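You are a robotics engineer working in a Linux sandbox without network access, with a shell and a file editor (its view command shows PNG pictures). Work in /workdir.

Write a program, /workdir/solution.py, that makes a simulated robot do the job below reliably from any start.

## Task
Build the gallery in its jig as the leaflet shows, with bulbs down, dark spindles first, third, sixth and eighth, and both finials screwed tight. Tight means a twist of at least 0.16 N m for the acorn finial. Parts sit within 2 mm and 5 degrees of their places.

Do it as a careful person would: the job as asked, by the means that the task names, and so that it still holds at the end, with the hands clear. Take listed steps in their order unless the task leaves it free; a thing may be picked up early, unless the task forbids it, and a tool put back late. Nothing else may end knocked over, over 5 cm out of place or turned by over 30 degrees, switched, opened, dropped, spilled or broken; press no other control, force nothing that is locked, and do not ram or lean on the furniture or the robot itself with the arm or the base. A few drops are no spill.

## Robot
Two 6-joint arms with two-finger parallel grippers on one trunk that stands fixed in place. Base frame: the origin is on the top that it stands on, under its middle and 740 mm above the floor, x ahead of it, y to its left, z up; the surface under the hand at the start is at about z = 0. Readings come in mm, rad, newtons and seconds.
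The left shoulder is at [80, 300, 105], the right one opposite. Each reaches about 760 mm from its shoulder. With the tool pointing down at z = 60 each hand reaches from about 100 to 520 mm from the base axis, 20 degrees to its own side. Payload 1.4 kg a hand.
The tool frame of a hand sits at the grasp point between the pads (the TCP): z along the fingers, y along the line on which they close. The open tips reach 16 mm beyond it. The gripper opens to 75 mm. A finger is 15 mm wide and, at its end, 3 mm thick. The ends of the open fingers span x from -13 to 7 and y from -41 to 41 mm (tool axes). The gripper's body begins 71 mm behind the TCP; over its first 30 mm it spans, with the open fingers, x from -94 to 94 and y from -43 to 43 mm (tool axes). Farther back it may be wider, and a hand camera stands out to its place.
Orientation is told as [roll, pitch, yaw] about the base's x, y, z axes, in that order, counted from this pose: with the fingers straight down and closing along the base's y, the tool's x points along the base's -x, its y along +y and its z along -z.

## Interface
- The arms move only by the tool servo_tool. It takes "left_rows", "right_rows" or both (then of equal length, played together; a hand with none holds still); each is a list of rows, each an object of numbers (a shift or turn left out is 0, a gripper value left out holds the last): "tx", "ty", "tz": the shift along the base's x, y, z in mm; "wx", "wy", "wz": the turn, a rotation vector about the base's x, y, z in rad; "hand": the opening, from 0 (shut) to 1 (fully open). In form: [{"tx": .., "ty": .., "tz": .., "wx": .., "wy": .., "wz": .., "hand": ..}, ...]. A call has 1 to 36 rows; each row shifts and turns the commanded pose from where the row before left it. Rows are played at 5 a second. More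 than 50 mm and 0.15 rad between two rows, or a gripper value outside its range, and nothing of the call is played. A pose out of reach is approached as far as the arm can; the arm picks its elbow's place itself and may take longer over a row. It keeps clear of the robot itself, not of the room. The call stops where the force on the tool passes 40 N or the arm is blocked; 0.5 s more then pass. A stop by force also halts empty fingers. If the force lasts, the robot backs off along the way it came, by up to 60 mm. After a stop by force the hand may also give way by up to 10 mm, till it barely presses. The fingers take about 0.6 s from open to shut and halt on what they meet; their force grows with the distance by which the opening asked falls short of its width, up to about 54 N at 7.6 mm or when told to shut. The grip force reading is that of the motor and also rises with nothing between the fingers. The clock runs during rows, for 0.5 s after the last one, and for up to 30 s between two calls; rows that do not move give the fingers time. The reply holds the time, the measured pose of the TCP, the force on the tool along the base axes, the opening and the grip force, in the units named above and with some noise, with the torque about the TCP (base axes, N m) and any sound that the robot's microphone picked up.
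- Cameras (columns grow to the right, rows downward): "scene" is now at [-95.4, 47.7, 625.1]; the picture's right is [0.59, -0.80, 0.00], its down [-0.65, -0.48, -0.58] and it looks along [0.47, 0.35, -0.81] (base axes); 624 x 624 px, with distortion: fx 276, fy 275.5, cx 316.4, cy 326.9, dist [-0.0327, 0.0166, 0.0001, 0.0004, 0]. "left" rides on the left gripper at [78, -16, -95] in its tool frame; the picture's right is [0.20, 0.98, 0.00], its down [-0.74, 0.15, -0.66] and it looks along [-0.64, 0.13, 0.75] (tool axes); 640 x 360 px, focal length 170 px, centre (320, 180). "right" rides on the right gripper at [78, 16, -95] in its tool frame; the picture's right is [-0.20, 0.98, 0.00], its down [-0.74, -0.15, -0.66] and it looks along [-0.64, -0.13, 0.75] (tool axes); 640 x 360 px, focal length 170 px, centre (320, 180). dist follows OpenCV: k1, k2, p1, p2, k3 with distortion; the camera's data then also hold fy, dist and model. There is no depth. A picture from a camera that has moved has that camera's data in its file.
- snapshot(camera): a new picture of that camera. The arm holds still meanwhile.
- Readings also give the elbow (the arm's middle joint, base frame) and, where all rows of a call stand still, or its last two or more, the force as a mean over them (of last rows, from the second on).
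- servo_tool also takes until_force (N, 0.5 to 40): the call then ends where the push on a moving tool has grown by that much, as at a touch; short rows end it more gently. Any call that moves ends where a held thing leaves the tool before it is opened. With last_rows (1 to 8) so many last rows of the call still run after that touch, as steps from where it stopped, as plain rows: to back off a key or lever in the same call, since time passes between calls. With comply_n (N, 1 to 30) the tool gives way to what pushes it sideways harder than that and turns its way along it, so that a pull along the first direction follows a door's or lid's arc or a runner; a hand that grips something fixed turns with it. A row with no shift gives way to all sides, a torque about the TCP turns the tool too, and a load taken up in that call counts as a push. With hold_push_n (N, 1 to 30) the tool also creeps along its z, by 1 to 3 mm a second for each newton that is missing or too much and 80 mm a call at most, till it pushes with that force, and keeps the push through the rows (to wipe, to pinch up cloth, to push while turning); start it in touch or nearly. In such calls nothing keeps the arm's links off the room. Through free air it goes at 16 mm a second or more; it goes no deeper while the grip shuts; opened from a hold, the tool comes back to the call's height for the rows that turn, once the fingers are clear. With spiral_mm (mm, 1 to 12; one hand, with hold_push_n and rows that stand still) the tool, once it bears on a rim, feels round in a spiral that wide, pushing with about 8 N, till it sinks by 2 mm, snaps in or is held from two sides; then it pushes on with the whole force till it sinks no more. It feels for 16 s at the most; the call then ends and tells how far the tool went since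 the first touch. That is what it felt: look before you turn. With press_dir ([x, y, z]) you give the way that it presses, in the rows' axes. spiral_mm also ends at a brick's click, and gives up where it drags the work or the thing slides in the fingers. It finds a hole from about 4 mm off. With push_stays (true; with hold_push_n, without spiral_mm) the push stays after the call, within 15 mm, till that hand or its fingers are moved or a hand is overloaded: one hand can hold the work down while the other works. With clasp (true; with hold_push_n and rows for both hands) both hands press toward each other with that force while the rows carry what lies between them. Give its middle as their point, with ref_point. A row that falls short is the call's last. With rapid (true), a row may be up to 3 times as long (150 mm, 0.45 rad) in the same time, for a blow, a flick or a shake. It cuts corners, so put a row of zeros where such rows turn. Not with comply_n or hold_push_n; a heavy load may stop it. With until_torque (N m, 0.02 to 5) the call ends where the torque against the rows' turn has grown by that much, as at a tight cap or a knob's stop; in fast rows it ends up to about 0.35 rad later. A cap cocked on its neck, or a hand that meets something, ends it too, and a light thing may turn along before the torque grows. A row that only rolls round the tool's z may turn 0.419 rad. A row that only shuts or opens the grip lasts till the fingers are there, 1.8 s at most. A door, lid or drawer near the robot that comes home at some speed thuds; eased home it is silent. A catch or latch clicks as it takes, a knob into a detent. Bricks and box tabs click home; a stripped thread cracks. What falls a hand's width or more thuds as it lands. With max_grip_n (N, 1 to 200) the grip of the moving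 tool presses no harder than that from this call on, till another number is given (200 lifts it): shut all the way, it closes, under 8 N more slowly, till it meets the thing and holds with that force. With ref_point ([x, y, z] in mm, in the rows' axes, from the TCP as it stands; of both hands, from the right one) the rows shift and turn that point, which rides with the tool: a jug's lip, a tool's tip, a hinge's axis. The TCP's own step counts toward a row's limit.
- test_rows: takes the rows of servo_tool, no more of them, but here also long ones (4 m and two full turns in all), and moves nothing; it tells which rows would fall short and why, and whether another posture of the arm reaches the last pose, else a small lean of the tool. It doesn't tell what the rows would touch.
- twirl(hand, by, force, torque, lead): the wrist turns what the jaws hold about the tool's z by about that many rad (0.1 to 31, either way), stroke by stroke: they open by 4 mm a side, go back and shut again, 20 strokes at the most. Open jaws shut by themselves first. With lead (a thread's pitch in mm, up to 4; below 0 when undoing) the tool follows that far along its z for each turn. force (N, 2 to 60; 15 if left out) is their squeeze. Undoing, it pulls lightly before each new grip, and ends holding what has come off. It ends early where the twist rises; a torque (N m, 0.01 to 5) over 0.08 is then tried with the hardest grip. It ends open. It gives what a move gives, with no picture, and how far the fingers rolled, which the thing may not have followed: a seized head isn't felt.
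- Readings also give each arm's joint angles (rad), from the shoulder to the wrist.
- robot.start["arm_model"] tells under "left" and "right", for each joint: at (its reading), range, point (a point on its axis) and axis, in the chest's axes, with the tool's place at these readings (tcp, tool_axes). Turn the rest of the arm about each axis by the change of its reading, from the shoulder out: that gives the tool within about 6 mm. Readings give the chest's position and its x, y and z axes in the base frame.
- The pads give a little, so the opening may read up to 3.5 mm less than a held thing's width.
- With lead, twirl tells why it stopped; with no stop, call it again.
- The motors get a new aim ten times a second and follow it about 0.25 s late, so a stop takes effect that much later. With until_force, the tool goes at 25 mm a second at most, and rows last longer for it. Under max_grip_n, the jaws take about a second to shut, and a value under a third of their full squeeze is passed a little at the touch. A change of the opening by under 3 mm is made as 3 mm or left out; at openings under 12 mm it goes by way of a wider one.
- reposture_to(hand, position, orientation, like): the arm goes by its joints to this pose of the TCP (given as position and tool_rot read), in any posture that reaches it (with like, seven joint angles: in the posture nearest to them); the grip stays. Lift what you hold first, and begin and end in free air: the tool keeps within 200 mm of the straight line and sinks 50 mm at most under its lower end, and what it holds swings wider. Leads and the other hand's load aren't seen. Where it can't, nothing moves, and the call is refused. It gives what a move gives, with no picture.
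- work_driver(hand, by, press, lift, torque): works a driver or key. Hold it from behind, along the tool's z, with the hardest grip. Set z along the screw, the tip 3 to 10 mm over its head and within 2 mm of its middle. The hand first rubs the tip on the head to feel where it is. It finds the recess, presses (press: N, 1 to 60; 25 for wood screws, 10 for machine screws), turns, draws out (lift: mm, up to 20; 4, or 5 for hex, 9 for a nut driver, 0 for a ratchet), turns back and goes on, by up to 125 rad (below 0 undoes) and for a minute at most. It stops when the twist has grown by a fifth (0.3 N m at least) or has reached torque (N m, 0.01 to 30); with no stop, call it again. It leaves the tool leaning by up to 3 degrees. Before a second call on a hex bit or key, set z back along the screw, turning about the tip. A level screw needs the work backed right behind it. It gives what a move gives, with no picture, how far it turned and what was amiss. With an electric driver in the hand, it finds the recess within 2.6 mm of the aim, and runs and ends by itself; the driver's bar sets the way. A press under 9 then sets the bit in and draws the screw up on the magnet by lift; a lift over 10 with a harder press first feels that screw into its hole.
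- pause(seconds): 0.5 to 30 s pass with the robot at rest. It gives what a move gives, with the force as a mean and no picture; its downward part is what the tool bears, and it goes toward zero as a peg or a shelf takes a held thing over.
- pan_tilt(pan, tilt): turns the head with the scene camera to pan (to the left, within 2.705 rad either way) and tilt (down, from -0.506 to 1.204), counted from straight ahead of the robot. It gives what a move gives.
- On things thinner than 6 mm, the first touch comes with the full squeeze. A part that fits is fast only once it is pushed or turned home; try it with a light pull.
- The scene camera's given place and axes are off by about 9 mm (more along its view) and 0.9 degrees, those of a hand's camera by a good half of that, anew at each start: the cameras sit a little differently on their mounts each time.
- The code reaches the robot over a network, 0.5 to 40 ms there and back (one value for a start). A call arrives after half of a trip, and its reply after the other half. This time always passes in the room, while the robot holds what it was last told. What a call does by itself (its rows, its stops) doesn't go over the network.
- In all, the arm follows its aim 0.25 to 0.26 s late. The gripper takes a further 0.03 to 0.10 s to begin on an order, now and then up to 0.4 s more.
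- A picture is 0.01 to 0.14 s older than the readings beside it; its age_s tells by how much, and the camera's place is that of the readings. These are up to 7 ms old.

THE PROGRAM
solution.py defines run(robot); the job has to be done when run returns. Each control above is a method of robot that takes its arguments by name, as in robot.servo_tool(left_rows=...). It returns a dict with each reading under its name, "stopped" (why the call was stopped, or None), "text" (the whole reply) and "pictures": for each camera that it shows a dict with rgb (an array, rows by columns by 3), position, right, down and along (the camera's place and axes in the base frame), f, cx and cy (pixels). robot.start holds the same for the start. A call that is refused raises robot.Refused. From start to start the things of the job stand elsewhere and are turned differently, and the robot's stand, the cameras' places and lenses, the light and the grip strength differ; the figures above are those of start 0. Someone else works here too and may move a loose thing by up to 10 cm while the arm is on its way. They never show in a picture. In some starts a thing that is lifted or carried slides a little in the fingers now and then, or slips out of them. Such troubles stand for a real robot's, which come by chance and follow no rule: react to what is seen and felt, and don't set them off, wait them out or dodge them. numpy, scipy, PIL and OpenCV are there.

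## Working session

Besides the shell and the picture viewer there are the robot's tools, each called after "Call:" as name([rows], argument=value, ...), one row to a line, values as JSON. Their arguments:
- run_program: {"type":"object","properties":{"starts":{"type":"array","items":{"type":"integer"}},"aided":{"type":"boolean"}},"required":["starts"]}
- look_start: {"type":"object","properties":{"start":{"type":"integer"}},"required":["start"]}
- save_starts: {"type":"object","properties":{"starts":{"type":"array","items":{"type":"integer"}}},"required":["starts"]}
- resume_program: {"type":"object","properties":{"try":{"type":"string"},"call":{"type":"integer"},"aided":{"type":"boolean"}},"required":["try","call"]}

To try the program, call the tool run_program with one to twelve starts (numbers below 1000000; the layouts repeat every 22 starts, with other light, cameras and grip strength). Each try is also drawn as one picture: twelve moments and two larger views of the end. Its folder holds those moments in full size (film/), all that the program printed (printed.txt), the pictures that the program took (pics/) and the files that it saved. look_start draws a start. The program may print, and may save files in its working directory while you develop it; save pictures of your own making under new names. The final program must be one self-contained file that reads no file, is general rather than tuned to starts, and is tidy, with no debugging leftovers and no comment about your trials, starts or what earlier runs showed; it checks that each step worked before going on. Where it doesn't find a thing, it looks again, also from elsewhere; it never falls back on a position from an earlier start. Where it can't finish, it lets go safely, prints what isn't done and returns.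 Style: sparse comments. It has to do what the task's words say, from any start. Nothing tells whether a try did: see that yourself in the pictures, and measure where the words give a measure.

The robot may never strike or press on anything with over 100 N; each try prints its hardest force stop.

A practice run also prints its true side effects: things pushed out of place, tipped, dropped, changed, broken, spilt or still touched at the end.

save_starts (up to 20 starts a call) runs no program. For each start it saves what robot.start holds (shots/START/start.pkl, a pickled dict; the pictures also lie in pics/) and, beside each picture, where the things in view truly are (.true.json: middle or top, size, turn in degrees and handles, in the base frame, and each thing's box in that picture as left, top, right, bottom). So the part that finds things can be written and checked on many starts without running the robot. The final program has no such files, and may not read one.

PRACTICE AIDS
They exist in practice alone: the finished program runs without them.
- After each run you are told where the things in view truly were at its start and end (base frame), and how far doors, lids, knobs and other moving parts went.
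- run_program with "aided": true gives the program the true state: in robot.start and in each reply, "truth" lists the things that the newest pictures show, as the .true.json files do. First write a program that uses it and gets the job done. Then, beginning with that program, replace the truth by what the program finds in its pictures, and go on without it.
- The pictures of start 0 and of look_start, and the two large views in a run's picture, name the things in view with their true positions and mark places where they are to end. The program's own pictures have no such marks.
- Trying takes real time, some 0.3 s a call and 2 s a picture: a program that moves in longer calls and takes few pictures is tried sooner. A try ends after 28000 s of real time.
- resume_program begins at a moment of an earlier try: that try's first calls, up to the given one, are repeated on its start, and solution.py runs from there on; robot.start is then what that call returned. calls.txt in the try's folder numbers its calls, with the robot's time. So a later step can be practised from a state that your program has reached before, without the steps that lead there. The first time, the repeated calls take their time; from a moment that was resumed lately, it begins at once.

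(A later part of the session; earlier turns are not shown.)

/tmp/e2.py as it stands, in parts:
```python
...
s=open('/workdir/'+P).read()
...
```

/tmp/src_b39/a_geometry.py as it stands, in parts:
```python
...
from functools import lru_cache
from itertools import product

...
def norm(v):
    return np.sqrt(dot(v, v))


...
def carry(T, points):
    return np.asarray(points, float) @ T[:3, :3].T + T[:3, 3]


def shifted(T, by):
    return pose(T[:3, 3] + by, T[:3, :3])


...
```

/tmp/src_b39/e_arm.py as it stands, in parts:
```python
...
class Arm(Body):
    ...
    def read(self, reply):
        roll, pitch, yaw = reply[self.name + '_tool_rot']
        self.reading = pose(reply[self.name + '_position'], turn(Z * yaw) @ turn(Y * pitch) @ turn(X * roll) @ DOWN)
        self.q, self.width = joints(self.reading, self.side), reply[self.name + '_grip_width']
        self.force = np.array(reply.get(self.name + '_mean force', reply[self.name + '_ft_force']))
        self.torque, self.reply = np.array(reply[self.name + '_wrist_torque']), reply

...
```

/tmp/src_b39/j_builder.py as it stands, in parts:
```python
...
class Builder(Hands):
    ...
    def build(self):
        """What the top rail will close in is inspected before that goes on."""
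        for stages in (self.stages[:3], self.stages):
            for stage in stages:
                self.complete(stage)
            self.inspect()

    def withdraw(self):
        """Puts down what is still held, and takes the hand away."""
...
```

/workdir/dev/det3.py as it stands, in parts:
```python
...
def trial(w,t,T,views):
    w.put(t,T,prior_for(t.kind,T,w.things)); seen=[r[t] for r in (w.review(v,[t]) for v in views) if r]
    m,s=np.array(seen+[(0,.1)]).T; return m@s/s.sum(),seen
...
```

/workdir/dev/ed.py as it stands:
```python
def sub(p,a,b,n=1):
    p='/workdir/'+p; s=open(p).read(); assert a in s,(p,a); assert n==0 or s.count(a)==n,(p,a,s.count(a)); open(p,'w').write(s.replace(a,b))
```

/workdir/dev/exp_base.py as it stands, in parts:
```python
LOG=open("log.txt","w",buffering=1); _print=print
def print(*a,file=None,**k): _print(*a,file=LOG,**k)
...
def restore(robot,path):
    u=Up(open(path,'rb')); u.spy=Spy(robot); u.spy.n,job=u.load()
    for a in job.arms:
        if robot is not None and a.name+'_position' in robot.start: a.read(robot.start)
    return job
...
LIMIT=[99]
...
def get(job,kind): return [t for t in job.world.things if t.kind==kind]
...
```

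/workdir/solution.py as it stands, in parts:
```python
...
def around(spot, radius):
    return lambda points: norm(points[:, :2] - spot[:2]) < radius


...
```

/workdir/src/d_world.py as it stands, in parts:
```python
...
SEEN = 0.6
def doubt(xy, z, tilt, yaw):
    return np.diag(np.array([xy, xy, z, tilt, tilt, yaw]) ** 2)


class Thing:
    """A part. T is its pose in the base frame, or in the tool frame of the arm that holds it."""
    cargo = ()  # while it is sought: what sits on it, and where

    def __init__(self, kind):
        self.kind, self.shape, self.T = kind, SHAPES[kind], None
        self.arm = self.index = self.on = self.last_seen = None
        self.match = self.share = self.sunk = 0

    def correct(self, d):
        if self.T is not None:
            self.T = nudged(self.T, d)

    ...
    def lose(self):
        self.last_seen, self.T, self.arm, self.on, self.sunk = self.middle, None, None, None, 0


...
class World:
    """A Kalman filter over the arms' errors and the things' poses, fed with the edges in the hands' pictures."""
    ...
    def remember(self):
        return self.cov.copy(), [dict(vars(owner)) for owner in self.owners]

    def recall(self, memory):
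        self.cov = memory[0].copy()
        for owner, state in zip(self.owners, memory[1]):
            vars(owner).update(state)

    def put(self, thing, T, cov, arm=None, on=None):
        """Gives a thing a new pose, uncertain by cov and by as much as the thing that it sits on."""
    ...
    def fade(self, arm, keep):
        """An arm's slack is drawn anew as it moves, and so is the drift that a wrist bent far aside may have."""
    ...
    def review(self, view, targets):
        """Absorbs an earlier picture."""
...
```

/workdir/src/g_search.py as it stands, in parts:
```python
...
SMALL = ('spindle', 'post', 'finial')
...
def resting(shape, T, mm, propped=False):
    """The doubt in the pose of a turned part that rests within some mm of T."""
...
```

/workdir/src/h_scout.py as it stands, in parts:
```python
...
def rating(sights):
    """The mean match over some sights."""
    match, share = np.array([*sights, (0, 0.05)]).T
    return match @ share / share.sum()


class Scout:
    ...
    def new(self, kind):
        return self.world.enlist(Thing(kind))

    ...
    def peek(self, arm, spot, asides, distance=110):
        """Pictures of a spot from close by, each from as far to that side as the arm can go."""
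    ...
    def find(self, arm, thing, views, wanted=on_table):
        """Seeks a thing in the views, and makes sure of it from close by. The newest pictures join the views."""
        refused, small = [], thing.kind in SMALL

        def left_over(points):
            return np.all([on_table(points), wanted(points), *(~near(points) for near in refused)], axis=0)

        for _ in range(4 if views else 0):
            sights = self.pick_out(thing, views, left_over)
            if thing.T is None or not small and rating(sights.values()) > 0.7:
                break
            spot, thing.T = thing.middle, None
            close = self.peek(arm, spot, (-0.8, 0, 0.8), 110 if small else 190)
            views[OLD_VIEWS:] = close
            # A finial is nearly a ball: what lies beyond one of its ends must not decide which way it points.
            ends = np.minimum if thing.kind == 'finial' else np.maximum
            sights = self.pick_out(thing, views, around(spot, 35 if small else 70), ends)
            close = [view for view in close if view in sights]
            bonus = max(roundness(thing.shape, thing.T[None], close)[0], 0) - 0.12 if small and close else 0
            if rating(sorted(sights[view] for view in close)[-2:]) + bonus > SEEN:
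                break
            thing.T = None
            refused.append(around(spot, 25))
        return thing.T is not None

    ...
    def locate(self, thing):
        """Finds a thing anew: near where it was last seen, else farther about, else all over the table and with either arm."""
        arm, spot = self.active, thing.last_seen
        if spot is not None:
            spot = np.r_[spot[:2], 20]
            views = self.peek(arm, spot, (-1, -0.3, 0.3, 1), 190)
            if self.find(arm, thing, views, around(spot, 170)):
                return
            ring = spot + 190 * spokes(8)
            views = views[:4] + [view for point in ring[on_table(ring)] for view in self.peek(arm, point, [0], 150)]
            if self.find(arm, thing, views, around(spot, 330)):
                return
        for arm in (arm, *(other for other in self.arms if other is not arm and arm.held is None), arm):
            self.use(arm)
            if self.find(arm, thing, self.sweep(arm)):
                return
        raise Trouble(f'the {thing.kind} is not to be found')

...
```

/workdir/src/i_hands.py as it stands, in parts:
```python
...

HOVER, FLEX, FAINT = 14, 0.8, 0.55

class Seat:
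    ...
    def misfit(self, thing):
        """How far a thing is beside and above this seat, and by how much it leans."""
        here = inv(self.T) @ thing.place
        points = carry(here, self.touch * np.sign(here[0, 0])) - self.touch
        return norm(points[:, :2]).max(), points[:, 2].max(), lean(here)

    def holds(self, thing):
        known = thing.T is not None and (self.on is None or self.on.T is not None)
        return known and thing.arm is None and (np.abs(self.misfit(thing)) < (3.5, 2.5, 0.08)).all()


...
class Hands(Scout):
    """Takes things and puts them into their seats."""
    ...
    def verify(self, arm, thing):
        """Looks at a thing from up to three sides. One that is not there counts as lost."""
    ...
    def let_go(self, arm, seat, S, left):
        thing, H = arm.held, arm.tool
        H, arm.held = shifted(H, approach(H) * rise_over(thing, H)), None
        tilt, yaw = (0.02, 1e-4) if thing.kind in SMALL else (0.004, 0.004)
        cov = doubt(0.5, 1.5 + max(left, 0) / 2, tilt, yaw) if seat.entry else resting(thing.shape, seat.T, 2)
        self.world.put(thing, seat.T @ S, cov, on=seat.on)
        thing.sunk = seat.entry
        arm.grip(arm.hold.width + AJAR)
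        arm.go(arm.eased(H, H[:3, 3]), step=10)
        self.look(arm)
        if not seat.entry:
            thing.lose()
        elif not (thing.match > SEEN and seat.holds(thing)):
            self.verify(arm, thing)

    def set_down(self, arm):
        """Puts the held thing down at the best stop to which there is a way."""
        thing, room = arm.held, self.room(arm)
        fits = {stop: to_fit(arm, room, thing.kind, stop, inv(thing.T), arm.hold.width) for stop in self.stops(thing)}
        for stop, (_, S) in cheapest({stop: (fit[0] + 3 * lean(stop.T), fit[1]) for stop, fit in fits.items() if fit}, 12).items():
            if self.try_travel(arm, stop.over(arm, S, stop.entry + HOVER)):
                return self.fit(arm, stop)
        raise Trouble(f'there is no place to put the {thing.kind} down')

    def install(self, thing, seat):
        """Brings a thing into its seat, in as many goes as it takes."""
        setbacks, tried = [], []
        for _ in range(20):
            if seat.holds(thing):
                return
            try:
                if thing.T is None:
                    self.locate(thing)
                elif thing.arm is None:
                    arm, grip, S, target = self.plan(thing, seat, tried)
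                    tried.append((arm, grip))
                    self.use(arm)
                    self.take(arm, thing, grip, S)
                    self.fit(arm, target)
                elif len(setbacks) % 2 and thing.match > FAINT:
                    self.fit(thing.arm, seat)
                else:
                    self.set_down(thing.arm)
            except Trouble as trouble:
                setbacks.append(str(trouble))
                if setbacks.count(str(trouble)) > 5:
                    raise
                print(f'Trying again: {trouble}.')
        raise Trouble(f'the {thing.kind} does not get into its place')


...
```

```bash
cd /workdir && rm -rf /tmp/src_b40 && cp -r src /tmp/src_b40 && cat dev/ed.py dev/replay.py && sed -n 195,249p src/a_geometry.py && sed -n 1,216p src/c_vision.py
```

```text
def sub(p,a,b,n=1):
    p='/workdir/'+p; s=open(p).read(); assert a in s,(p,a); assert n==0 or s.count(a)==n,(p,a,s.count(a)); open(p,'w').write(s.replace(a,b))
import sys,json,glob,os; sys.path.insert(0,'/workdir/dev'); os.makedirs('/tmp/rp',exist_ok=True)
import build; _cwd=os.getcwd(); os.chdir('/tmp/rp'); exec(build.source(['/workdir/dev/devlib.py','/workdir/dev/exp_base.py'])); os.chdir(_cwd)
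print=_print
from PIL import Image
class NoRobot:
    start={}; Refused=Exception
def load(path): return restore(NoRobot(),path)
def picture(run,n,name='left'):
    p=f'/workdir/runs/{run}/pics/{n:03d}_{name}'; d=json.load(open(p+'.json')); d['rgb']=np.array(Image.open(p+'.png').convert('RGB')); return d
def widen(J):
    w=J.world
    for a in J.arms:
        if len(a.errors)==36:
            e=a.index.stop; w.cov=np.insert(np.insert(w.cov,[e]*6,0,0),[e]*6,0,1); a.errors=np.r_[a.errors,np.zeros(6)]
            for o in w.owners:
                if o.index.start>=e: o.index=slice(o.index.start+6,o.index.stop+6)
            a.index=slice(a.index.start,e+6)
def state(run,k):
    u=Up(open(f'/workdir/runs/{run}/st{k:03d}.pk','rb')); u.spy=Spy(NoRobot()); n,(J,png,f,c,T,arm,st)=u.load()
    widen(J)
    v=View(dict(rgb=cv2.imdecode(png,1),f=f,cx=c[0]+.35,cy=c[1]+.35,position=T[:3,3],right=T[:3,0],down=T[:3,1],along=T[:3,2]),arm)
    return J,v
def mocked(J):
    exec(open('/workdir/dev/mock.py').read().split("if __name__")[0],globals()); mockify(); m=Mock(0)
    for a in J.arms: m.T[a.name]=a.sent; m.w[a.name]=a.width; a.read(m.reply())
    J.robot._r=m; globals()['save']=lambda *a:None; return m
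def explain():
    global route
    _r=route
    def route(arm,room,goal,widths,load):
        r=_r(arm,room,goal,widths,load)
        if r is None:
            for nm,q in (('start',joints(arm.sent,arm.side)),('goal',goal)):
                for lift in (0,25,30,35,40):
                    q=raised(q,arm.side,lift) if lift else q; T=arm.true(q)[0]; _,p,ax=chain(q,arm.side)
                    print(nm,q,T[:3,3],np.array([room.hand_clearance(T,arm.side,max(widths),50),room.clearance(*arm_balls(p,ax,arm.side),50),elbow_room(T,p,arm.side),room.clearance(carry(T,load[0]),0,50) if load else 0]))
            raise SystemExit
        return r
                hidden[i] |= (norm(p[..., :2]) < wall).any(1)
        return hidden


JIG_TOP, BOARD_TOP, RACK_TOP = 26.0, 9.0, 21.0
FOOT_HIGH, TOP_HIGH, POST_HIGH, ROD_HIGH, TENON = 20.0, 16.0, 60.0, 106.0, 9.0
HOLES = (np.arange(8) - 3.5) * 28
RODS = (-127.0, 127.0)
RACK_HOLES = list(product((-100, -45, 10, 65), (0, 75)))


def slab(x, y, lo, hi):
    return (-x, -y, lo), (x, y, hi)


def jig_shape():
    top, inner, outer, tip, end, back = 34.5, 18.4, 31.3, 109.5, 145.5, 158.5
    blocks, lines = [], []
    for s, t in product((-1, 1), (-1, 1)):
        for a, b in (((tip, inner), (back, outer)), ((end, 0), (back, inner))):
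            blocks.append(np.sort([(s * a[0], t * a[1], JIG_TOP), (s * b[0], t * b[1], top)], axis=0))
        path = np.array([(end, 0), (end, inner), (tip, inner), (tip, outer), (back, outer), (back, 0)]) * [s, t]
        for a, b, n in zip(path, path[1:], (-s * X, -t * Y, -s * X, t * Y, s * X)):
            lines += [((*a, top), (*b, top), n, Z), ((*a, JIG_TOP), (*b, JIG_TOP), n, -Z)]
    return Shape(boxes=[slab(back, 100, 0, JIG_TOP)], blocks=blocks, lines=lines)


def leaflet_shape():
    corners = np.array([(-210, -96, 2), (210, -96, 2), (210, 42, 264), (-210, 42, 264)], float)
    face = unit(np.cross(X, corners[2] - corners[1]))
    lines = [(a, b, face, 0.1 * unit(np.cross(b - a, face)) - face) for a, b in zip(corners, np.roll(corners, -1, 0))]
    return Shape(lines=lines, bulk=[((-212, 23 * k - 98, 0), (212, 96, 44 * k + 46)) for k in range(6)], step=9)


BOARD = slab(164.7, 144.7, 0, BOARD_TOP)
ROD = [(0, 20), (2.7, 20), (2.7, 105.5), (0, 105.5)]
SPINDLE = [(0, 0), (3.9, 0), (3.9, 9), (7.3, 9.01), (7.3, 13.8), (4.4, 17.8), (8.1, 23.6), (8.1, 31.6), (6.4, 42),
           (4.7, 49), (6.2, 54.5), (6.9, 58.7), (6.9, 68.9), (3.9, 68.91), (3.9, 77.3), (0, 77.3)]
POST = [(0, 0), (11.7, 0), (11.7, 12.4), (9.3, 15), (9.7, 30), (9.3, 45), (11.7, 47.6), (11.7, 59.8), (0, 59.8)]
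FINIAL = [(0, 0), (12, 0), (13.7, 1.8), (13.7, 13.6), (10.8, 15.3), (11.3, 19), (9.7, 24), (6, 28.3), (0, 31.7)]
SHAPES = {
    'jig': jig_shape(),
    'leaflet': leaflet_shape(),
    'board': Shape(boxes=[BOARD], step=9),
    'stand': Shape(boxes=[BOARD] + [((-124.6, y - 16, BOARD_TOP), (90, y + 16, RACK_TOP)) for y in (0, 75)], step=8),
    'foot rail': Shape(boxes=[slab(144.9, 17.6, 0, 19.7)], lathes=[(x, 0, ROD) for x in RODS],
                       holes=[(x, 0, FOOT_HIGH, 4.1, 1) for x in HOLES], drums=[(x, 0, 3, 20, ROD_HIGH) for x in RODS]),
    'top rail': Shape(boxes=[slab(144.7, 14.4, 0, 15.7)], holes=[(x, 0, TOP_HIGH, 3, 1) for x in RODS]),
    'spindle': Shape(lathes=[(0, 0, SPINDLE)], drums=[(0, 0, 4.2, 0, 78), (0, 0, 7.3, 9, 69), (0, 0, 8.5, 22, 38)]),
    'post': Shape(lathes=[(0, 0, POST)], holes=[(0, 0, POST_HIGH, 3, 1), (0, 0, 0, 3, -1)], drums=[(0, 0, 12, 0, 60)]),
    'finial': Shape(lathes=[(0, 0, FINIAL)], holes=[(0, 0, 0, 3, -1)],
                    drums=[(0, 0, 14, 0, 15), (0, 0, 11.5, 15, 24), (0, 0, 7, 24, 32)]),
}


# ---------------------------------------------------------------- pictures

class View:
    """A picture with the pose of its camera, and the state of the arm that took it."""

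    def __init__(self, picture, arm=None):
        self.rgb, self.f, self.arm = picture['rgb'], float(picture['f']), arm
        self.centre = np.float32([picture['cx'], picture['cy']]) - 0.35
        if 'dist' in picture:
            ideal = np.array([[self.f, 0, picture['cx']], [0, self.f, picture['cy']], [0, 0, 1]])
            real = ideal.copy()
            real[1, 1] = picture['fy']
            self.rgb = cv2.undistort(self.rgb, real, np.array(picture['dist']), None, ideal)
        u, _, v = np.linalg.svd(np.array([picture['right'], picture['down'], picture['along']]).T)
        self.T = pose(picture['position'], u @ v)
        soft = cv2.GaussianBlur(self.rgb.astype(np.float32), (0, 0), 0.6) + 40
        self.tones = cv2.transform(soft, np.array([[0.33, 0.33, 0.33], [1.2, -1.2, 0], [0.45, 0.45, -0.9]], np.float32))
        self.light = np.log((soft[..., 1] + 2 * soft[..., 2]) / 3 - 15)  # on wood, red is the first to burn out
        self.mask = np.zeros(self.rgb.shape[:2], np.uint8)
        self.cover([], 0)
        if arm is not None:
            self.state = arm.q, arm.sense, arm.width

    @property
    def eye(self):
        return self.T[:3, 3]

    def project(self, points):
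        v = (points - self.eye) @ self.T[:3, :3]
        return self.centre + self.f * v[..., :2] / np.maximum(v[..., 2:], 1), v[..., 2]

    def onto(self, pixels, z):
        """Where the sight lines of these pixels meet the level z."""
        rays = np.c_[(pixels - self.centre) / self.f, np.ones(len(pixels))] @ self.T[:3, :3].T
        return self.eye + rays * ((z - self.eye[2]) / np.minimum(rays[:, 2], -1e-6))[:, None]

    def index(self, pixels):
        high, wide = self.mask.shape
        x, y = np.clip(pixels[..., 0] + 0.5, 0, wide - 1), np.clip(pixels[..., 1] + 0.5, 0, high - 1)
        return y.astype(np.int32) * wide + x.astype(np.int32)

    def shows(self, pixels, depth):
        return (depth > 20) & (self.mask.take(self.index(pixels)) == 0)

    def paint(self, image, hull, value):
        pixels, depth = self.project(hull)
        if depth.max() > 5:
            cv2.fillConvexPoly(image, cv2.convexHull(np.clip(pixels, -9e3, 9e3).round().astype(np.int32)), value)

    def cover(self, hulls, margin):
        """Masks out these convex bodies and the picture's border."""
        mask, self.maps = np.zeros_like(self.mask), {}
        for hull in hulls:
            self.paint(mask, hull, 1)
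        mask = cv2.dilate(mask, np.ones((2 * margin + 1,) * 2, np.uint8))
        self.mask = np.pad(mask[4:-4, 4:-4], 4, constant_values=1)

    def sample(self, image, pixels):
        return cv2.remap(image, np.float32(pixels[..., 0]), np.float32(pixels[..., 1]), cv2.INTER_LINEAR, borderMode=cv2.BORDER_REPLICATE)

    def flow(self, points, about):
        """How the points move in the picture under a twist about a point."""
        R = self.T[:3, :3]
        v = (points - self.eye) @ R
        J = self.f * (R.T[:2] - (v[:, :2] / v[:, 2:])[..., None] * R.T[2]) / v[:, 2, None, None]
        return np.concatenate([J, np.cross((points - about)[:, None], J)], 2)

    def seek(self, edges, reach):
        """How far along its normal each edge truly lies, and how strong it is there."""
        count = int(reach.max() * 2) + 4
        k, normal = np.arange(-count, count + 1) * 0.5, edges.normal[:, None]
        across = edges.pixels[:, None] + k[:, None] * normal
        profile = sum(self.sample(self.tones, across + a * normal[..., ::-1] * [1, -1]) for a in (-0.8, 0, 0.8)) / 3
        slope, k = profile[:, 2:] - profile[:, :-2], k[2:-2]
        e = norm(slope) / profile[..., 0].mean(1)[:, None]
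        e[(edges.kind[:, None] == Shape.HOLE) & (slope[..., 0] < 0)] = 0
        before, at, after, reach = e[:, :-2], e[:, 1:-1], e[:, 2:], reach[:, None]
        peak = (at >= before) & (at > after) & (np.abs(k) <= reach + 0.25)
        merit = peak * at / (at + 0.1) * np.exp(-0.5 * (k / reach) ** 2)
        i = np.arange(len(e)), merit.argmax(1)
        offset = k[i[1]] + 0.25 * (before[i] - after[i]) / np.minimum(before[i] - 2 * at[i] + after[i], -1e-6)
        return np.where(peak[i], offset, 9), at[i] * peak[i]

    def lines(self):
        """The strength of the thinned edges, and the direction of their normals."""
        gx, gy = (cv2.Sobel(self.tones, cv2.CV_32F, i, 1 - i, scale=0.125) / self.tones[..., :1] for i in (1, 0))
        xx, xy, yy = (cv2.transform(m, np.ones((1, 3))) for m in (gx * gx, gx * gy, gy * gy))
        total, angle = xx + yy, np.arctan2(*(cv2.GaussianBlur(m, (0, 0), 1) for m in (2 * xy, xx - yy))) / 2
        slope = [(np.sqrt(total) * part(angle) * 1e4).astype(np.int16) for part in (np.cos, np.sin)]
        ridge = (cv2.Canny(*slope, 150, 150, L2gradient=True) > 0) & (self.mask == 0)
        return ridge * total / (total + 0.035 ** 2), angle

    def edge_map(self, blur):
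        """The edges, blurred, for eight directions. Only the last map is kept."""
        if blur not in self.maps:
            strength, angle = self.lines()
            shares = (strength * cv2.pow(np.square(np.cos(angle - k * np.pi / 8)), 6) for k in range(8))
            self.maps = {blur: np.array([cv2.convertScaleAbs(cv2.GaussianBlur(share, (0, 0), blur), alpha=640 * blur)
                                         for share in shares]).reshape(8, -1)}
        return self.maps[blur]

    def support(self, pixels, normal, blur):
        way = (np.arctan2(normal[..., 1], normal[..., 0]) * (8 / np.pi) + 8.5).astype(np.int32) & 7
        return self.edge_map(blur).take(way * self.mask.size + self.index(pixels)) / np.float32(255)

    def batches(self, shape, poses):
        """Those of many poses that may be in view: their numbers, axes and places before the camera, and the eye in them."""
        pixels, depth = self.project(poses[:, :3, 3])
        beyond = (np.abs(pixels - self.centre) - self.centre).max(1) * depth / self.f
        near = np.nonzero((depth > 20) & (beyond < shape.radius))[0]
        for first in range(0, len(near), 500):
            local = np.float32(inv(self.T) @ poses[near[first:first + 500]])
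            R, p = local[:, :3, :3], local[:, :3, 3:]
            yield near[first:first + 500], R, p, -(p * R).sum(1)

    def cast(self, R, p, points):
        """The pixels of a shape's points, given as columns, for a batch of poses, and which of them are in view."""
        v = (R @ points + p).swapaxes(1, 2)
        pixels = v[..., :2] * (self.f / np.maximum(v[..., 2:], 1)) + self.centre
        return pixels, self.shows(pixels, v[..., 2])

    def moments(self, shape, poses):
        """For each pose: weighted sums of the products of 1, a turned part's normals and the brightness seen there."""
        sums, points, normals = np.zeros((len(poses), 5, 5)), shape.skin[:, :3], shape.skin[:, 3:]
        terms = np.insert(normals, 0, 1, axis=1)
        products = (terms[:, None] * terms[..., None]).reshape(-1, 16)
        for i, R, p, eye in self.batches(shape, poses):
            (pixels, shown), far = self.cast(R, p, points.T), norm(eye - np.float32(shape.middle))[:, None]
            facing, light = (eye @ normals.T - dot(points, normals)) / far, self.sample(self.light, pixels)
            weight = (shown & (facing > 0.2)) * facing * np.minimum(200 / far, 1.5) ** 2
            sums[i, :4, :4] = (weight @ products).reshape(-1, 4, 4)
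            sums[i, :4, 4], sums[i, 4, 4] = weight * light @ terms, dot(weight * light, light)
        return sums

    def merit(self, shape, poses, blur, every):
        """The support for a shape's edges at each of many poses, and the weight of the edges in view."""
        out = np.zeros((2, len(poses)))
        for i, R, p, eye in self.batches(shape, poses):
            points, normal, kind = shape.edges(eye, every)
            pixels, shown = self.cast(R, p, points)
            weight = shown * Shape.WEIGHT.take(kind)
            out[:, i] = dot(weight, self.support(pixels, (R @ normal).swapaxes(1, 2), blur)), weight.sum(1)
        return out * every / shape.count * np.minimum(300 / norm(poses[:, :3, 3] - self.eye), 1.5)

    def hunt(self, edges, flow, cov, rng):
        """Random search, coarse to fine, for the twist that lays the edges on the picture."""
        root = np.linalg.cholesky(cov + 1e-12 * np.eye(6))
        i = rng.permutation(len(flow))[:300]
        flow = flow[i] @ root
        spread = np.sqrt((flow ** 2).sum((1, 2)).mean())
        tries = rng.normal(size=(3000, 6))
        for k, blur in enumerate([b for b in (5, 3) if b < spread * 0.7] + [2, 2, 1, 1, 1]):
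            pixels = edges.pixels[i] + (tries @ flow.reshape(-1, 6).T).reshape(len(tries), -1, 2)
            merit = self.support(pixels, edges.normal[i], blur).mean(1) - 0.002 * (tries ** 2).sum(1)
            best = tries[np.argsort(-merit)[:30]]
            tries = np.vstack([best, np.repeat(best, 25, 0) + rng.normal(size=(750, 6)) * 0.3 * 0.65 ** k])
        return root @ best[0]


class Edges:
    """Edge points as a view shows them, without those that something hides."""

    def __init__(self, view, points, normal, kind, ok):
        self.points, self.kind = points[ok], kind[ok]
        self.pixels = view.project(self.points)[0]
        self.normal = unit((normal[ok] @ view.T[:3, :3])[:, :2])

    def __len__(self):
        return len(self.points)

    @classmethod
    def of(cls, view, shape, T, blockers):
        eye = carry(inv(T), view.eye)
        points, normal, kind = (part.T for part in shape.edges(eye))
        if not shape.boxes:
            beside = points + 0.8 * unit(normal)
            kind[(kind == Shape.RIM) & shape.hides(eye, 2 * beside - eye)] = Shape.CREASE
        points = carry(T, points)
        ok = view.shows(*view.project(points)) & (kind != Shape.UNSEEN)
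        rays = unit(points - view.eye)
        for other, place in [(shape, T), *blockers]:
            to = carry(place, other.middle) - view.eye
            i = np.nonzero(ok & (to @ to - (rays @ to) ** 2 < other.radius ** 2))[0]
            if len(i):
                back = inv(place)
                ok[i] = ~other.hides(carry(back, view.eye), carry(back, points[i]), -0.25 if place is T else 0.3)
        return cls(view, points, normal @ T[:3, :3].T, kind, ok)

    @classmethod
    def of_fingers(cls, view, T, width):
        lines = []
        for sign in (-1, 1):
            inside = width / 2 - sign * carry(inv(T), view.eye)[1]
            for path, seen in ((FINGER_FRONT, True), (FINGER_BACK, inside > 5), (FINGER_INNER, inside < -3)):
                path = carry(T, on_finger(path, sign, width))
                lines += [(a + (b - a) * f, b - a) for a, b in zip(path, path[1:]) if seen for f in np.linspace(0.1, 0.9, 8)]
        points, tangent = np.array(lines).transpose(1, 0, 2)
        return cls(view, points, np.cross(tangent, points - view.eye), np.zeros(len(points), int), np.ones(len(points), bool))


def evidence(edges, rows, offset, strength, miss, tolerance):
    """Information matrix and vector of a twist, less what a bias common to all edges could explain."""
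    weight = (strength > 0.03) * strength / (strength + 0.1) / (1 + (miss / tolerance) ** 2) ** 2
    weight *= Shape.WEIGHT[edges.kind]
    weight /= 0.4 ** 2 * (1 + weight.sum() / 80)
    A = np.c_[rows, edges.normal, edges.kind == Shape.RIM, edges.kind == Shape.HOLE]
    H, g = A.T @ (weight[:, None] * A), A.T @ (weight * offset)
    bias = np.linalg.inv(H[6:, 6:] + np.diag(np.array([0.12, 0.12, 0.25, 0.3]) ** -2))
    return H[:6, :6] - H[:6, 6:] @ bias @ H[6:, :6], g[:6] - H[:6, 6:] @ bias @ g[6:]


def agreement(edges, strength, miss):
    weight = Shape.WEIGHT[edges.kind]
    return weight @ ((strength > 0.03) & (np.abs(miss) < 0.9)) / weight.sum()
```

```bash
cd /workdir && python - <<'E'
exec(open('dev/ed.py').read())
sub('src/i_hands.py',"(np.abs(self.misfit(thing)) < (3.5, 2.5, 0.08)).all()","np.less(self.misfit(thing), (3.5, 2.5, 0.08)).all()")
sub('src/i_hands.py',"""        cov = doubt(0.5, 1.5 + max(left, 0) / 2, tilt, yaw) if seat.entry else resting(thing.shape, seat.T, 2)
""","""        cov = doubt(0.5, 1.5 + np.clip(left, 0, HANGING) / 2, tilt, yaw) if seat.entry else resting(thing.shape, seat.T, 2)
""")
sub('src/i_hands.py',"""        if not seat.entry:
            thing.lose()
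        elif not (thing.match > SEEN and seat.holds(thing)):
            self.verify(arm, thing)
""","""        if not seat.entry:
            thing.lose()
        elif left > HANGING:
            self.seek_over(thing, seat, left)
        elif not (thing.match > SEEN and seat.holds(thing)):
            self.verify(arm, thing)

    def seek_over(self, thing, seat, highest):
        \"\"\"Looks whether a thing that came free so high over a seat has slid home, or hangs on its way there.\"\"\"
        world, small = self.world, thing.kind in SMALL

        def hang(height):
            loose = min(height, 5) / thing.shape.radius / 3
            world.put(thing, shifted(seat.T, Z * height), doubt(0.6, 2, 0.01 + loose, 1e-4 if small else 0.004), on=seat.on)
            thing.sunk = seat.entry - height

        hang(highest)
        views = self.peek(self.active, thing.middle - Z * highest / 2, (-0.9, 0, 0.9), 130 if small else 190)
        thing.lose()
        trials = [(SEEN, world.remember())]
        for height in np.linspace(0, highest, int(highest / 5 + 1.5)):
            hang(height)
            trials.append((rating(sight for view in views for sight in world.review(view, [thing]).values()), world.remember()))
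            world.recall(trials[0][1])
        world.recall(max(trials, key=lambda trial: trial[0])[1])

    def recover(self, thing, seat):
        \"\"\"Finds a lost thing: at its seat if it was lost there, else on the table.\"\"\"
        off = thing.last_seen - carry(seat.T, thing.shape.middle)
        if norm(off[:2]) < 15:
            self.seek_over(thing, seat, np.clip(off[2], 0, seat.entry))
        if thing.T is None:
            self.locate(thing)
""")
sub('src/i_hands.py',"""                if thing.T is None:
                    self.locate(thing)
                elif thing.arm""","""                if thing.T is None:
                    self.recover(thing, seat)
                elif thing.arm""")
sub('src/i_hands.py',"HOVER, FLEX, FAINT = 14, 0.8, 0.55","HOVER, FLEX, FAINT, HANGING = 14, 0.8, 0.55, 10")
sub('src/h_scout.py',"""        if spot is not None:
            spot = np.r_[spot[:2], 20]
""","""        if spot is not None and sum(norm(spot - other) < 25 for other in thing.sought) < 1:
            thing.sought.append(spot)
            spot = np.r_[spot[:2], 20]
""")
sub('src/d_world.py',"""        self.match = self.share = self.sunk = 0
""","""        self.match = self.share = self.sunk = 0
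        self.sought = []
""")
E
grep -n "last_seen" src/*.py
```

```text
src/d_world.py:16:        self.arm = self.index = self.on = self.last_seen = None
src/d_world.py:42:        self.last_seen, self.T, self.arm, self.on, self.sunk = self.middle, None, None, None, 0
src/h_scout.py:167:        arm, spot = self.active, thing.last_seen
src/i_hands.py:308:        off = thing.last_seen - carry(seat.T, thing.shape.middle)
src/j_builder.py:56:            thing.last_seen = (self.foot if board.T is None else board).middle
src/j_builder.py:57:            if not self.find(self.active, thing, views, around(thing.last_seen, 300)) and thing is not board:
```

```bash
cd /workdir && python - <<'E'
exec(open('dev/ed.py').read())
sub('src/h_scout.py',"""        if spot is not None and sum(norm(spot - other) < 25 for other in thing.sought) < 1:
            thing.sought.append(spot)
""","""        if spot is not None:
""")
sub('src/d_world.py',"""        self.sought = []
""","""        self.blanks = ()  # where it was looked for in vain
""")
sub('src/h_scout.py',"""        refused, small = [], thing.kind in SMALL
""","""        refused = [around(a, 25) for a, b in combinations(thing.blanks, 2) if norm(a - b) < 25]
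        small = thing.kind in SMALL
""")
sub('src/a_geometry.py',"from itertools import product","from itertools import combinations, product")
sub('src/i_hands.py',"""            thing.lose()
        return thing.T is not None
""","""            thing.lose()
            thing.blanks += (thing.last_seen,)
        return thing.T is not None
""")
sub('src/d_world.py',"""        self.blanks = ()  # where it was looked for in vain
""","")
sub('src/d_world.py',"""    cargo = ()  # while it is sought: what sits on it, and where
""","""    cargo = ()  # while it is sought: what sits on it, and where
    blanks = ()  # where it was looked for in vain
""")
E
cat >> dev/exp_base.py <<'E'
_so=Hands.seek_over
def dev_so(s,t,seat,highest):
    w=s.world; rv=w.review; got=[]
    def spy(view,targets):
        r=rv(view,targets); got.append(r.get(t,(0,0))); return r
    World.review,old=(lambda self,view,targets: spy(view,targets)),World.review
    try: _so(s,t,seat,highest)
    finally: World.review=old
    n=int(highest/5+1.5); k=len(got)//n
    print('SEEKOVER',t.kind,'highest %.0f'%highest,'views',k,' '.join('%.0f'%(100*rating(got[i*k:i*k+k])) for i in range(n)),'->','lost' if t.T is None else np.round(seat.misfit(t),2))
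Hands.seek_over=dev_so
E
cat > dev/exp13.py <<'E'
# probes seek_over on empty and on filled seats
def probe(name):
    f=getattr(Builder,name)
    def g(s,t,seat):
        final=any(x.seat is seat for x in s.steps) and t.kind!='finial' or t.kind=='finial'
        k=sum(x.part is not None for x in s.steps)
        test=final and (t.kind!='spindle' or k in (2,5,8))
        if test:
            if not hasattr(s,'dummies'): s.dummies={}
            d=s.dummies.get(t.kind) or s.dummies.setdefault(t.kind,s.new(t.kind))
            print('EMPTY',end=' '); 
            try: s.seek_over(d,seat,seat.entry)
            except Trouble as e: print('trouble',e)
            if d.T is not None: print('FALSE POSITIVE'); d.lose()
        f(s,t,seat)
        if test:
            print('FILLED',end=' '); T=t.T
            s.seek_over(t,seat,seat.entry)
            if not seat.holds(t):
                print('FALSE NEGATIVE'); s.world.put(t,T,doubt(.5,1,.02,1e-4),on=seat.on); t.sunk=seat.entry
    setattr(Builder,name,g)
probe('install')
E
python dev/build.py devlib.py exp_base.py full.py && python -c "import ast;ast.parse(open('solution.py').read())"; cat dev/build.py; tail -20 dev/mock.py
```

```text
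import sys,glob,os
def source(extra=()):
    return ''.join(open(f).read() for f in sorted(glob.glob('/workdir/src/[a-y]_*.py'))+list(extra))
if __name__=='__main__':
    open('/workdir/solution.py','w').write(source(['/workdir/dev/'+f for f in sys.argv[1:]]).rstrip()+'\n')
    if not get(J,'leaflet'): add('leaflet',flat(J.jig.T[0,3]+260,J.jig.T[1,3],0,-np.pi/2))
    sp=[t for t in m.truth if 'spindle' in t['name']]; P=np.array([t['centre'] for t in sp]); pass
    if not get(J,'stand'): add('stand',flat(P[:,0].min()+100,P[:,1].min(),0))
    for t in sp:
        o=add('spindle',flat(*t['centre'][:2],12),on=get(J,'stand')[0])
        if o: o.sunk=9; (J.dark if 'dark' in t['name'] else J.pale).append(o)
    return J
LYING={(0,4):-21,(1,3):90,(2,6):-25,(2,3):99,(7,4):-9,(7,3):86,(7,1):100}
if __name__=='__main__':
    import os; os.makedirs('/tmp/mock',exist_ok=True); os.chdir('/tmp/mock')
    exec(open('/workdir/solution.py').read()); mockify()
    def save(*a): pass
    def print(*a,**k):
        if not str(a[0]).startswith(('   ','LETGO')): _print(*a,flush=True)
    for st in sys.argv[1:]:
        print('=====',st); J=mock_job(int(st)); print([len(x) for x in (J.dark,J.pale,J.posts,J.finials)])
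        try: J.build()
        except Exception as e:
            import traceback; _print(traceback.format_exc()[-600:])
        print('time %.0f'%J.robot.t,'calls',J.robot.n,'looks',NL[0]); NL[0]=0
```

Call:
run_program(starts=[315])

```text
start 315: the program ran to its end; ended at 1193 s after 832 calls; force stops 0; side effects: none; picture: runs/041_start315/film.png
truly, at the start (base frame, mm): gallery jig middle [235.0, 330.0, 18.0], turned -90.0 degrees; gallery foot rail middle [235.0, 550.0, 62.0], turned 0.0 degrees; gallery top rail middle [235.0, 625.0, 17.0], turned 0.0 degrees; end post middle [102.0, 831.0, 11.0], turned -171.0 degrees; end post middle [254.0, 781.0, 39.0], turned -116.0 degrees; dark spindle middle [135.0, 90.0, 51.0], turned -90.0 degrees; dark spindle middle [190.0, 90.0, 51.0], turned -90.0 degrees; dark spindle middle [245.0, 90.0, 51.0], turned -90.0 degrees; dark spindle middle [300.0, 90.0, 51.0], turned -90.0 degrees; pale spindle middle [135.0, 15.0, 51.0], turned -90.0 degrees; pale spindle middle [190.0, 15.0, 51.0], turned -90.0 degrees; pale spindle middle [245.0, 15.0, 51.0], turned -90.0 degrees; pale spindle middle [300.0, 15.0, 51.0], turned -90.0 degrees; acorn finial middle [327.0, 821.0, 13.0], turned 134.0 degrees; acorn finial middle [431.0, 727.0, 12.0], turned -95.0 degrees; gallery leaflet middle [515.0, 356.0, 133.0], turned -90.0 degrees
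truly, at the end (base frame, mm): gallery jig middle [235.0, 330.0, 18.0], turned -90.0 degrees; gallery foot rail middle [235.0, 330.0, 79.0], turned 90.0 degrees; gallery top rail middle [235.0, 330.0, 114.0], turned 90.0 degrees; end post middle [234.0, 203.0, 76.0], turned -83.0 degrees; end post middle [236.0, 457.0, 76.0], turned -109.0 degrees; dark spindle middle [235.0, 428.0, 76.0], turned 59.0 degrees; dark spindle middle [235.0, 372.0, 76.0], turned 60.0 degrees; dark spindle middle [235.0, 288.0, 76.0], turned -90.0 degrees; dark spindle middle [235.0, 232.0, 76.0], turned -70.0 degrees; pale spindle middle [235.0, 400.0, 76.0], turned 74.0 degrees; pale spindle middle [235.0, 344.0, 76.0], turned 60.0 degrees; pale spindle middle [235.0, 316.0, 76.0], turned -30.0 degrees; pale spindle middle [235.0, 260.0, 76.0], turned -46.0 degrees; acorn finial middle [235.0, 203.0, 138.0], turned 9.0 degrees; acorn finial middle [235.0, 457.0, 138.0], turned 133.0 degrees; left gallery parts board middle [235.0, 645.0, 5.0], turned -90.0 degrees
truly, parts that move: vice jaw slides from 0 (shut) to 80 (open) mm: -0 at the start, -0 to -0 on the way, -0 at the end
done 14 t 1192.6
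```

```bash
cd /workdir && grep -v "^  look\|^  also\|press \[\|screw \[" runs/041_start315/log.txt | cut -c1-200 | tail -60
```

```text
PICK post [231. 787.  39.] axis [-0.  0.  1.] lean 0 rating 0.89 92 98 88 98 78 94 87 88 85 7.7s
PICK post [ 79. 832.  11.] axis [-0.18  0.98  0.  ] lean 90 rating 0.75 80 70 63 68 89 66 76 86 7.8s
PICK post [ 78. 836.  12.] axis [-0.17  0.98  0.  ] lean 90 rating 0.79 77 71 77 78 89 68 90 86 6.0s
CHECKPOINT survey call 48 t 130
PLAN foot rail [214. 555.  62.] lean 0 left tilt 0 cost 0.0 z [-0.  0. -1.] yz 0.00 direct 0.0s
LETGO foot rail left 0.7 [0.9  1.47 0.  ] match 0.96
CHECKPOINT foot rail call 81 t 171
PLAN spindle [120.  94.  51.] lean 0 left tilt 20 cost 0.2 z [ 0.17 -0.3  -0.94] yz -0.00 direct 0.1s
LETGO spindle left -0.5 [ 0.13 -0.63  0.  ] match 0.91
CHECKPOINT spindle 8 call 109 t 206
PLAN spindle [121.  19.  51.] lean 0 left tilt 10 cost 0.0 z [ 0.05 -0.17 -0.98] yz -0.00 direct 0.1s
LETGO spindle left -0.8 [ 0.43 -0.41  0.  ] match 0.92
CHECKPOINT spindle 7 call 135 t 239
PLAN spindle [175.  94.  51.] lean 0 left tilt 10 cost 0.0 z [ 0.09 -0.15 -0.98] yz -0.00 direct 0.1s
LETGO spindle left -0.8 [ 0.17 -0.48  0.  ] match 0.88
CHECKPOINT spindle 6 call 160 t 271
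PLAN spindle [176.  20.  51.] lean 0 left tilt 10 cost 0.0 z [ 0.09 -0.15 -0.98] yz -0.00 direct 0.2s
LETGO spindle left -0.8 [ 0.44 -0.3   0.01] match 0.92
CHECKPOINT spindle 5 call 185 t 303
PLAN spindle [231.  21.  51.] lean 0 left tilt 10 cost 0.0 z [ 0.12 -0.13 -0.98] yz -0.00 direct 0.2s
LETGO spindle left -0.9 [0.22 0.14 0.01] match 0.95
CHECKPOINT spindle 4 call 210 t 333
PLAN spindle [230.  95.  51.] lean 0 left tilt 10 cost 0.0 z [ 0.13 -0.12 -0.98] yz 0.00 direct 0.2s
LETGO spindle left -0.8 [ 0.16 -0.05  0.01] match 0.95
CHECKPOINT spindle 3 call 246 t 367
PLAN spindle [285.  21.  51.] lean 0 left tilt 10 cost 0.0 z [ 0.13 -0.13 -0.98] yz -0.00 direct 0.2s
LETGO spindle left -0.7 [0.24 0.43 0.01] match 0.97
CHECKPOINT spindle 2 call 270 t 393
PLAN spindle [285.  96.  51.] lean 0 left tilt 20 cost 0.2 z [ 0.3  -0.17 -0.94] yz -0.00 direct 0.2s
LETGO spindle left -0.8 [0.29 0.03 0.01] match 0.93
CHECKPOINT spindle 1 call 296 t 419
PLAN post [230. 787.  39.] lean 0 left tilt 30 cost 0.4 z [ 0.19  0.46 -0.87] yz -0.00 direct 0.1s
LETGO post left -1.0 [ 0.36 -0.14  0.01] match 0.82
CHECKPOINT end post 2 call 336 t 464
PLAN post [ 77. 836.  11.] lean 90 left tilt -50 cost 2.9 z [-0.11  0.64 -0.76] yz -0.00 direct 0.2s
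LETGO post left 2.5 [0.32 0.13 0.01] match 0.90
CHECKPOINT end post 1 call 400 t 534
INSPECT fl 0.3 0.7 | s1 0.3 -0.2 | s2 0.4 -0.2 | s3 0.3 -0.4 | s4 0.4 -0.5 | s5 0.4 -0.4 | s6 0.2 -0.4 | s7 0.3 -0.4 | s8 0.3 -0.2 | e1 0.3 0.1 | e2 0.5 0.0 | tl - | f1 - | f2 -
PLAN top rail [213. 630.  17.] lean 0 left tilt 10 cost 0.0 z [ 0.17  0.   -0.98] yz -0.00 direct 0.0s
LETGO top rail left -1.0 [0. 0. 0.] match 0.69
CHECKPOINT top rail call 438 t 579
PLAN finial [408. 734.  12.] lean 109 left tilt -110 cost 3.0 z [ 0.07  0.23 -0.97] yz -0.24 STOP [164. 700.  23.] [-1.  0.  0.] 2.1s
LETGO finial left 0.8 lost match 0.92
PICK finial [150. 701.  23.] axis [-1.   -0.01  0.02] lean 89 rating 0.93 96 97 97 94 3.2s
PICK finial [150. 701.  23.] axis [-1.   -0.02  0.01] lean 89 rating 0.93 96 94 97 94 93 96 93 4.2s
PLAN finial [150. 701.  23.] lean 89 left tilt 50 cost 1.0 z [ 0.63  0.01 -0.77] yz 0.00 direct 0.0s
BIAS -0.2
LETGO finial left -2.3 [0.23 0.81 0.01] match 0.94
STROKE left tilt 0 span 4.20
CHECKPOINT finial 2 call 627 t 876
PLAN finial [302. 828.  13.] lean 110 left tilt 140 cost 3.0 z [ 0.04  0.51 -0.86] yz -0.02 STOP [276. 649.  23.] [-0.87  0.5   0.  ] 1.6s
LETGO finial left -0.9 lost match 1.00
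PICK finial [258. 657.  21.] axis [-0.81  0.49 -0.32] lean 109 rating 0.94 95 98 97 99 3.6s
PICK finial [259. 657.  21.] axis [-0.81  0.49 -0.32] lean 109 rating 0.94 95 98 95 98 96 90 98 4.7s
PLAN finial [259. 657.  21.] lean 109 left tilt 70 cost 2.8 z [ 0.53 -0.33 -0.78] yz 0.00 direct 0.2s
BIAS 0.1
LETGO finial left -0.4 [0.53 0.1  0.01] match 0.85
STROKE left tilt 0 span 4.35
CHECKPOINT finial 1 call 828 t 1186
INSPECT fl 0.2 0.6 | s1 0.2 -0.3 | s2 0.3 -0.3 | s3 0.2 -0.4 | s4 0.4 -0.4 | s5 0.4 -0.4 | s6 0.3 -0.4 | s7 0.3 -0.4 | s8 0.3 -0.3 | e1 0.5 0.6 | e2 0.6 0.0 | tl 0.7 -0.3 | f1 0.5 1.2 | f2 0.2 0.7
```

```bash
cd /workdir && ls runs/041_start315/*.pkl | head -20; cat > dev/exp14.py <<'E'
def run(robot):
    J=restore(robot,'/workdir/runs/041_start315/end_post_2.pkl')
    a=J.active; a.sent=a.reading; a.sense=np.zeros(6); J.world.fade(a,0)
    step=[s for s in J.stages[2] if s.part is None][0]; post=[p for p in J.posts if all(p is not s.part for s in J.steps)][0]
    LIMIT[0]=12
    try:
        J.seek_over(post,step.seat,76)
        J.build()
    except Enough: pass
    except Trouble as e:
        import traceback; traceback.print_exc(file=LOG); _print('FAILED',e)
    J.withdraw()
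    _print('done',sum(s.part is not None for s in J.steps),'t',J.robot.t)
E
python dev/build.py devlib.py exp_base.py exp14.py
```

```text
runs/041_start315/end_post_1.pkl
runs/041_start315/end_post_2.pkl
runs/041_start315/finial_1.pkl
runs/041_start315/finial_2.pkl
runs/041_start315/foot_rail.pkl
runs/041_start315/spindle_1.pkl
runs/041_start315/spindle_2.pkl
runs/041_start315/spindle_3.pkl
runs/041_start315/spindle_4.pkl
runs/041_start315/spindle_5.pkl
runs/041_start315/spindle_6.pkl
runs/041_start315/spindle_7.pkl
runs/041_start315/spindle_8.pkl
runs/041_start315/survey.pkl
runs/041_start315/top_rail.pkl
```

Call:
resume_program(try="040_start315", call=446)

```text
start 315: the program ran to its end; ended at 691 s after 90 calls; force stops 0; side effects: none; picture: runs/042_start315/film.png
truly, at the start (base frame, mm): gallery jig middle [235.0, 330.0, 18.0], turned -90.0 degrees; gallery foot rail middle [235.0, 550.0, 62.0], turned 0.0 degrees; gallery top rail middle [235.0, 625.0, 17.0], turned 0.0 degrees; end post middle [102.0, 831.0, 11.0], turned -171.0 degrees; end post middle [254.0, 781.0, 39.0], turned -116.0 degrees; dark spindle middle [135.0, 90.0, 51.0], turned -90.0 degrees; dark spindle middle [190.0, 90.0, 51.0], turned -90.0 degrees; dark spindle middle [245.0, 90.0, 51.0], turned -90.0 degrees; dark spindle middle [300.0, 90.0, 51.0], turned -90.0 degrees; pale spindle middle [135.0, 15.0, 51.0], turned -90.0 degrees; pale spindle middle [190.0, 15.0, 51.0], turned -90.0 degrees; pale spindle middle [245.0, 15.0, 51.0], turned -90.0 degrees; pale spindle middle [300.0, 15.0, 51.0], turned -90.0 degrees; acorn finial middle [327.0, 821.0, 13.0], turned 134.0 degrees; acorn finial middle [431.0, 727.0, 12.0], turned -95.0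 degrees; gallery leaflet middle [515.0, 356.0, 133.0], turned -90.0 degrees
truly, at the end (base frame, mm): gallery jig middle [235.0, 330.0, 18.0], turned -90.0 degrees; gallery foot rail middle [235.0, 330.0, 79.0], turned 90.0 degrees; gallery top rail middle [235.0, 330.0, 114.0], turned 90.0 degrees; end post middle [234.0, 203.0, 76.0], turned -127.0 degrees; dark spindle middle [235.0, 428.0, 76.0], turned 60.0 degrees; dark spindle middle [235.0, 372.0, 76.0], turned 54.0 degrees; dark spindle middle [235.0, 288.0, 76.0], turned -92.0 degrees; dark spindle middle [235.0, 232.0, 76.0], turned -58.0 degrees; pale spindle middle [235.0, 400.0, 76.0], turned 71.0 degrees; pale spindle middle [235.0, 344.0, 76.0], turned 60.0 degrees; pale spindle middle [235.0, 316.0, 76.0], turned -28.0 degrees; pale spindle middle [235.0, 260.0, 76.0], turned -45.0 degrees; acorn finial middle [431.0, 727.0, 12.0], turned -95.0 degrees; left gallery parts board middle [235.0, 645.0, 5.0], turned -90.0 degrees; gallery leaflet middle [515.0, 356.0, 133.0], turned -90.0 degrees
done 12 t 691.4
```

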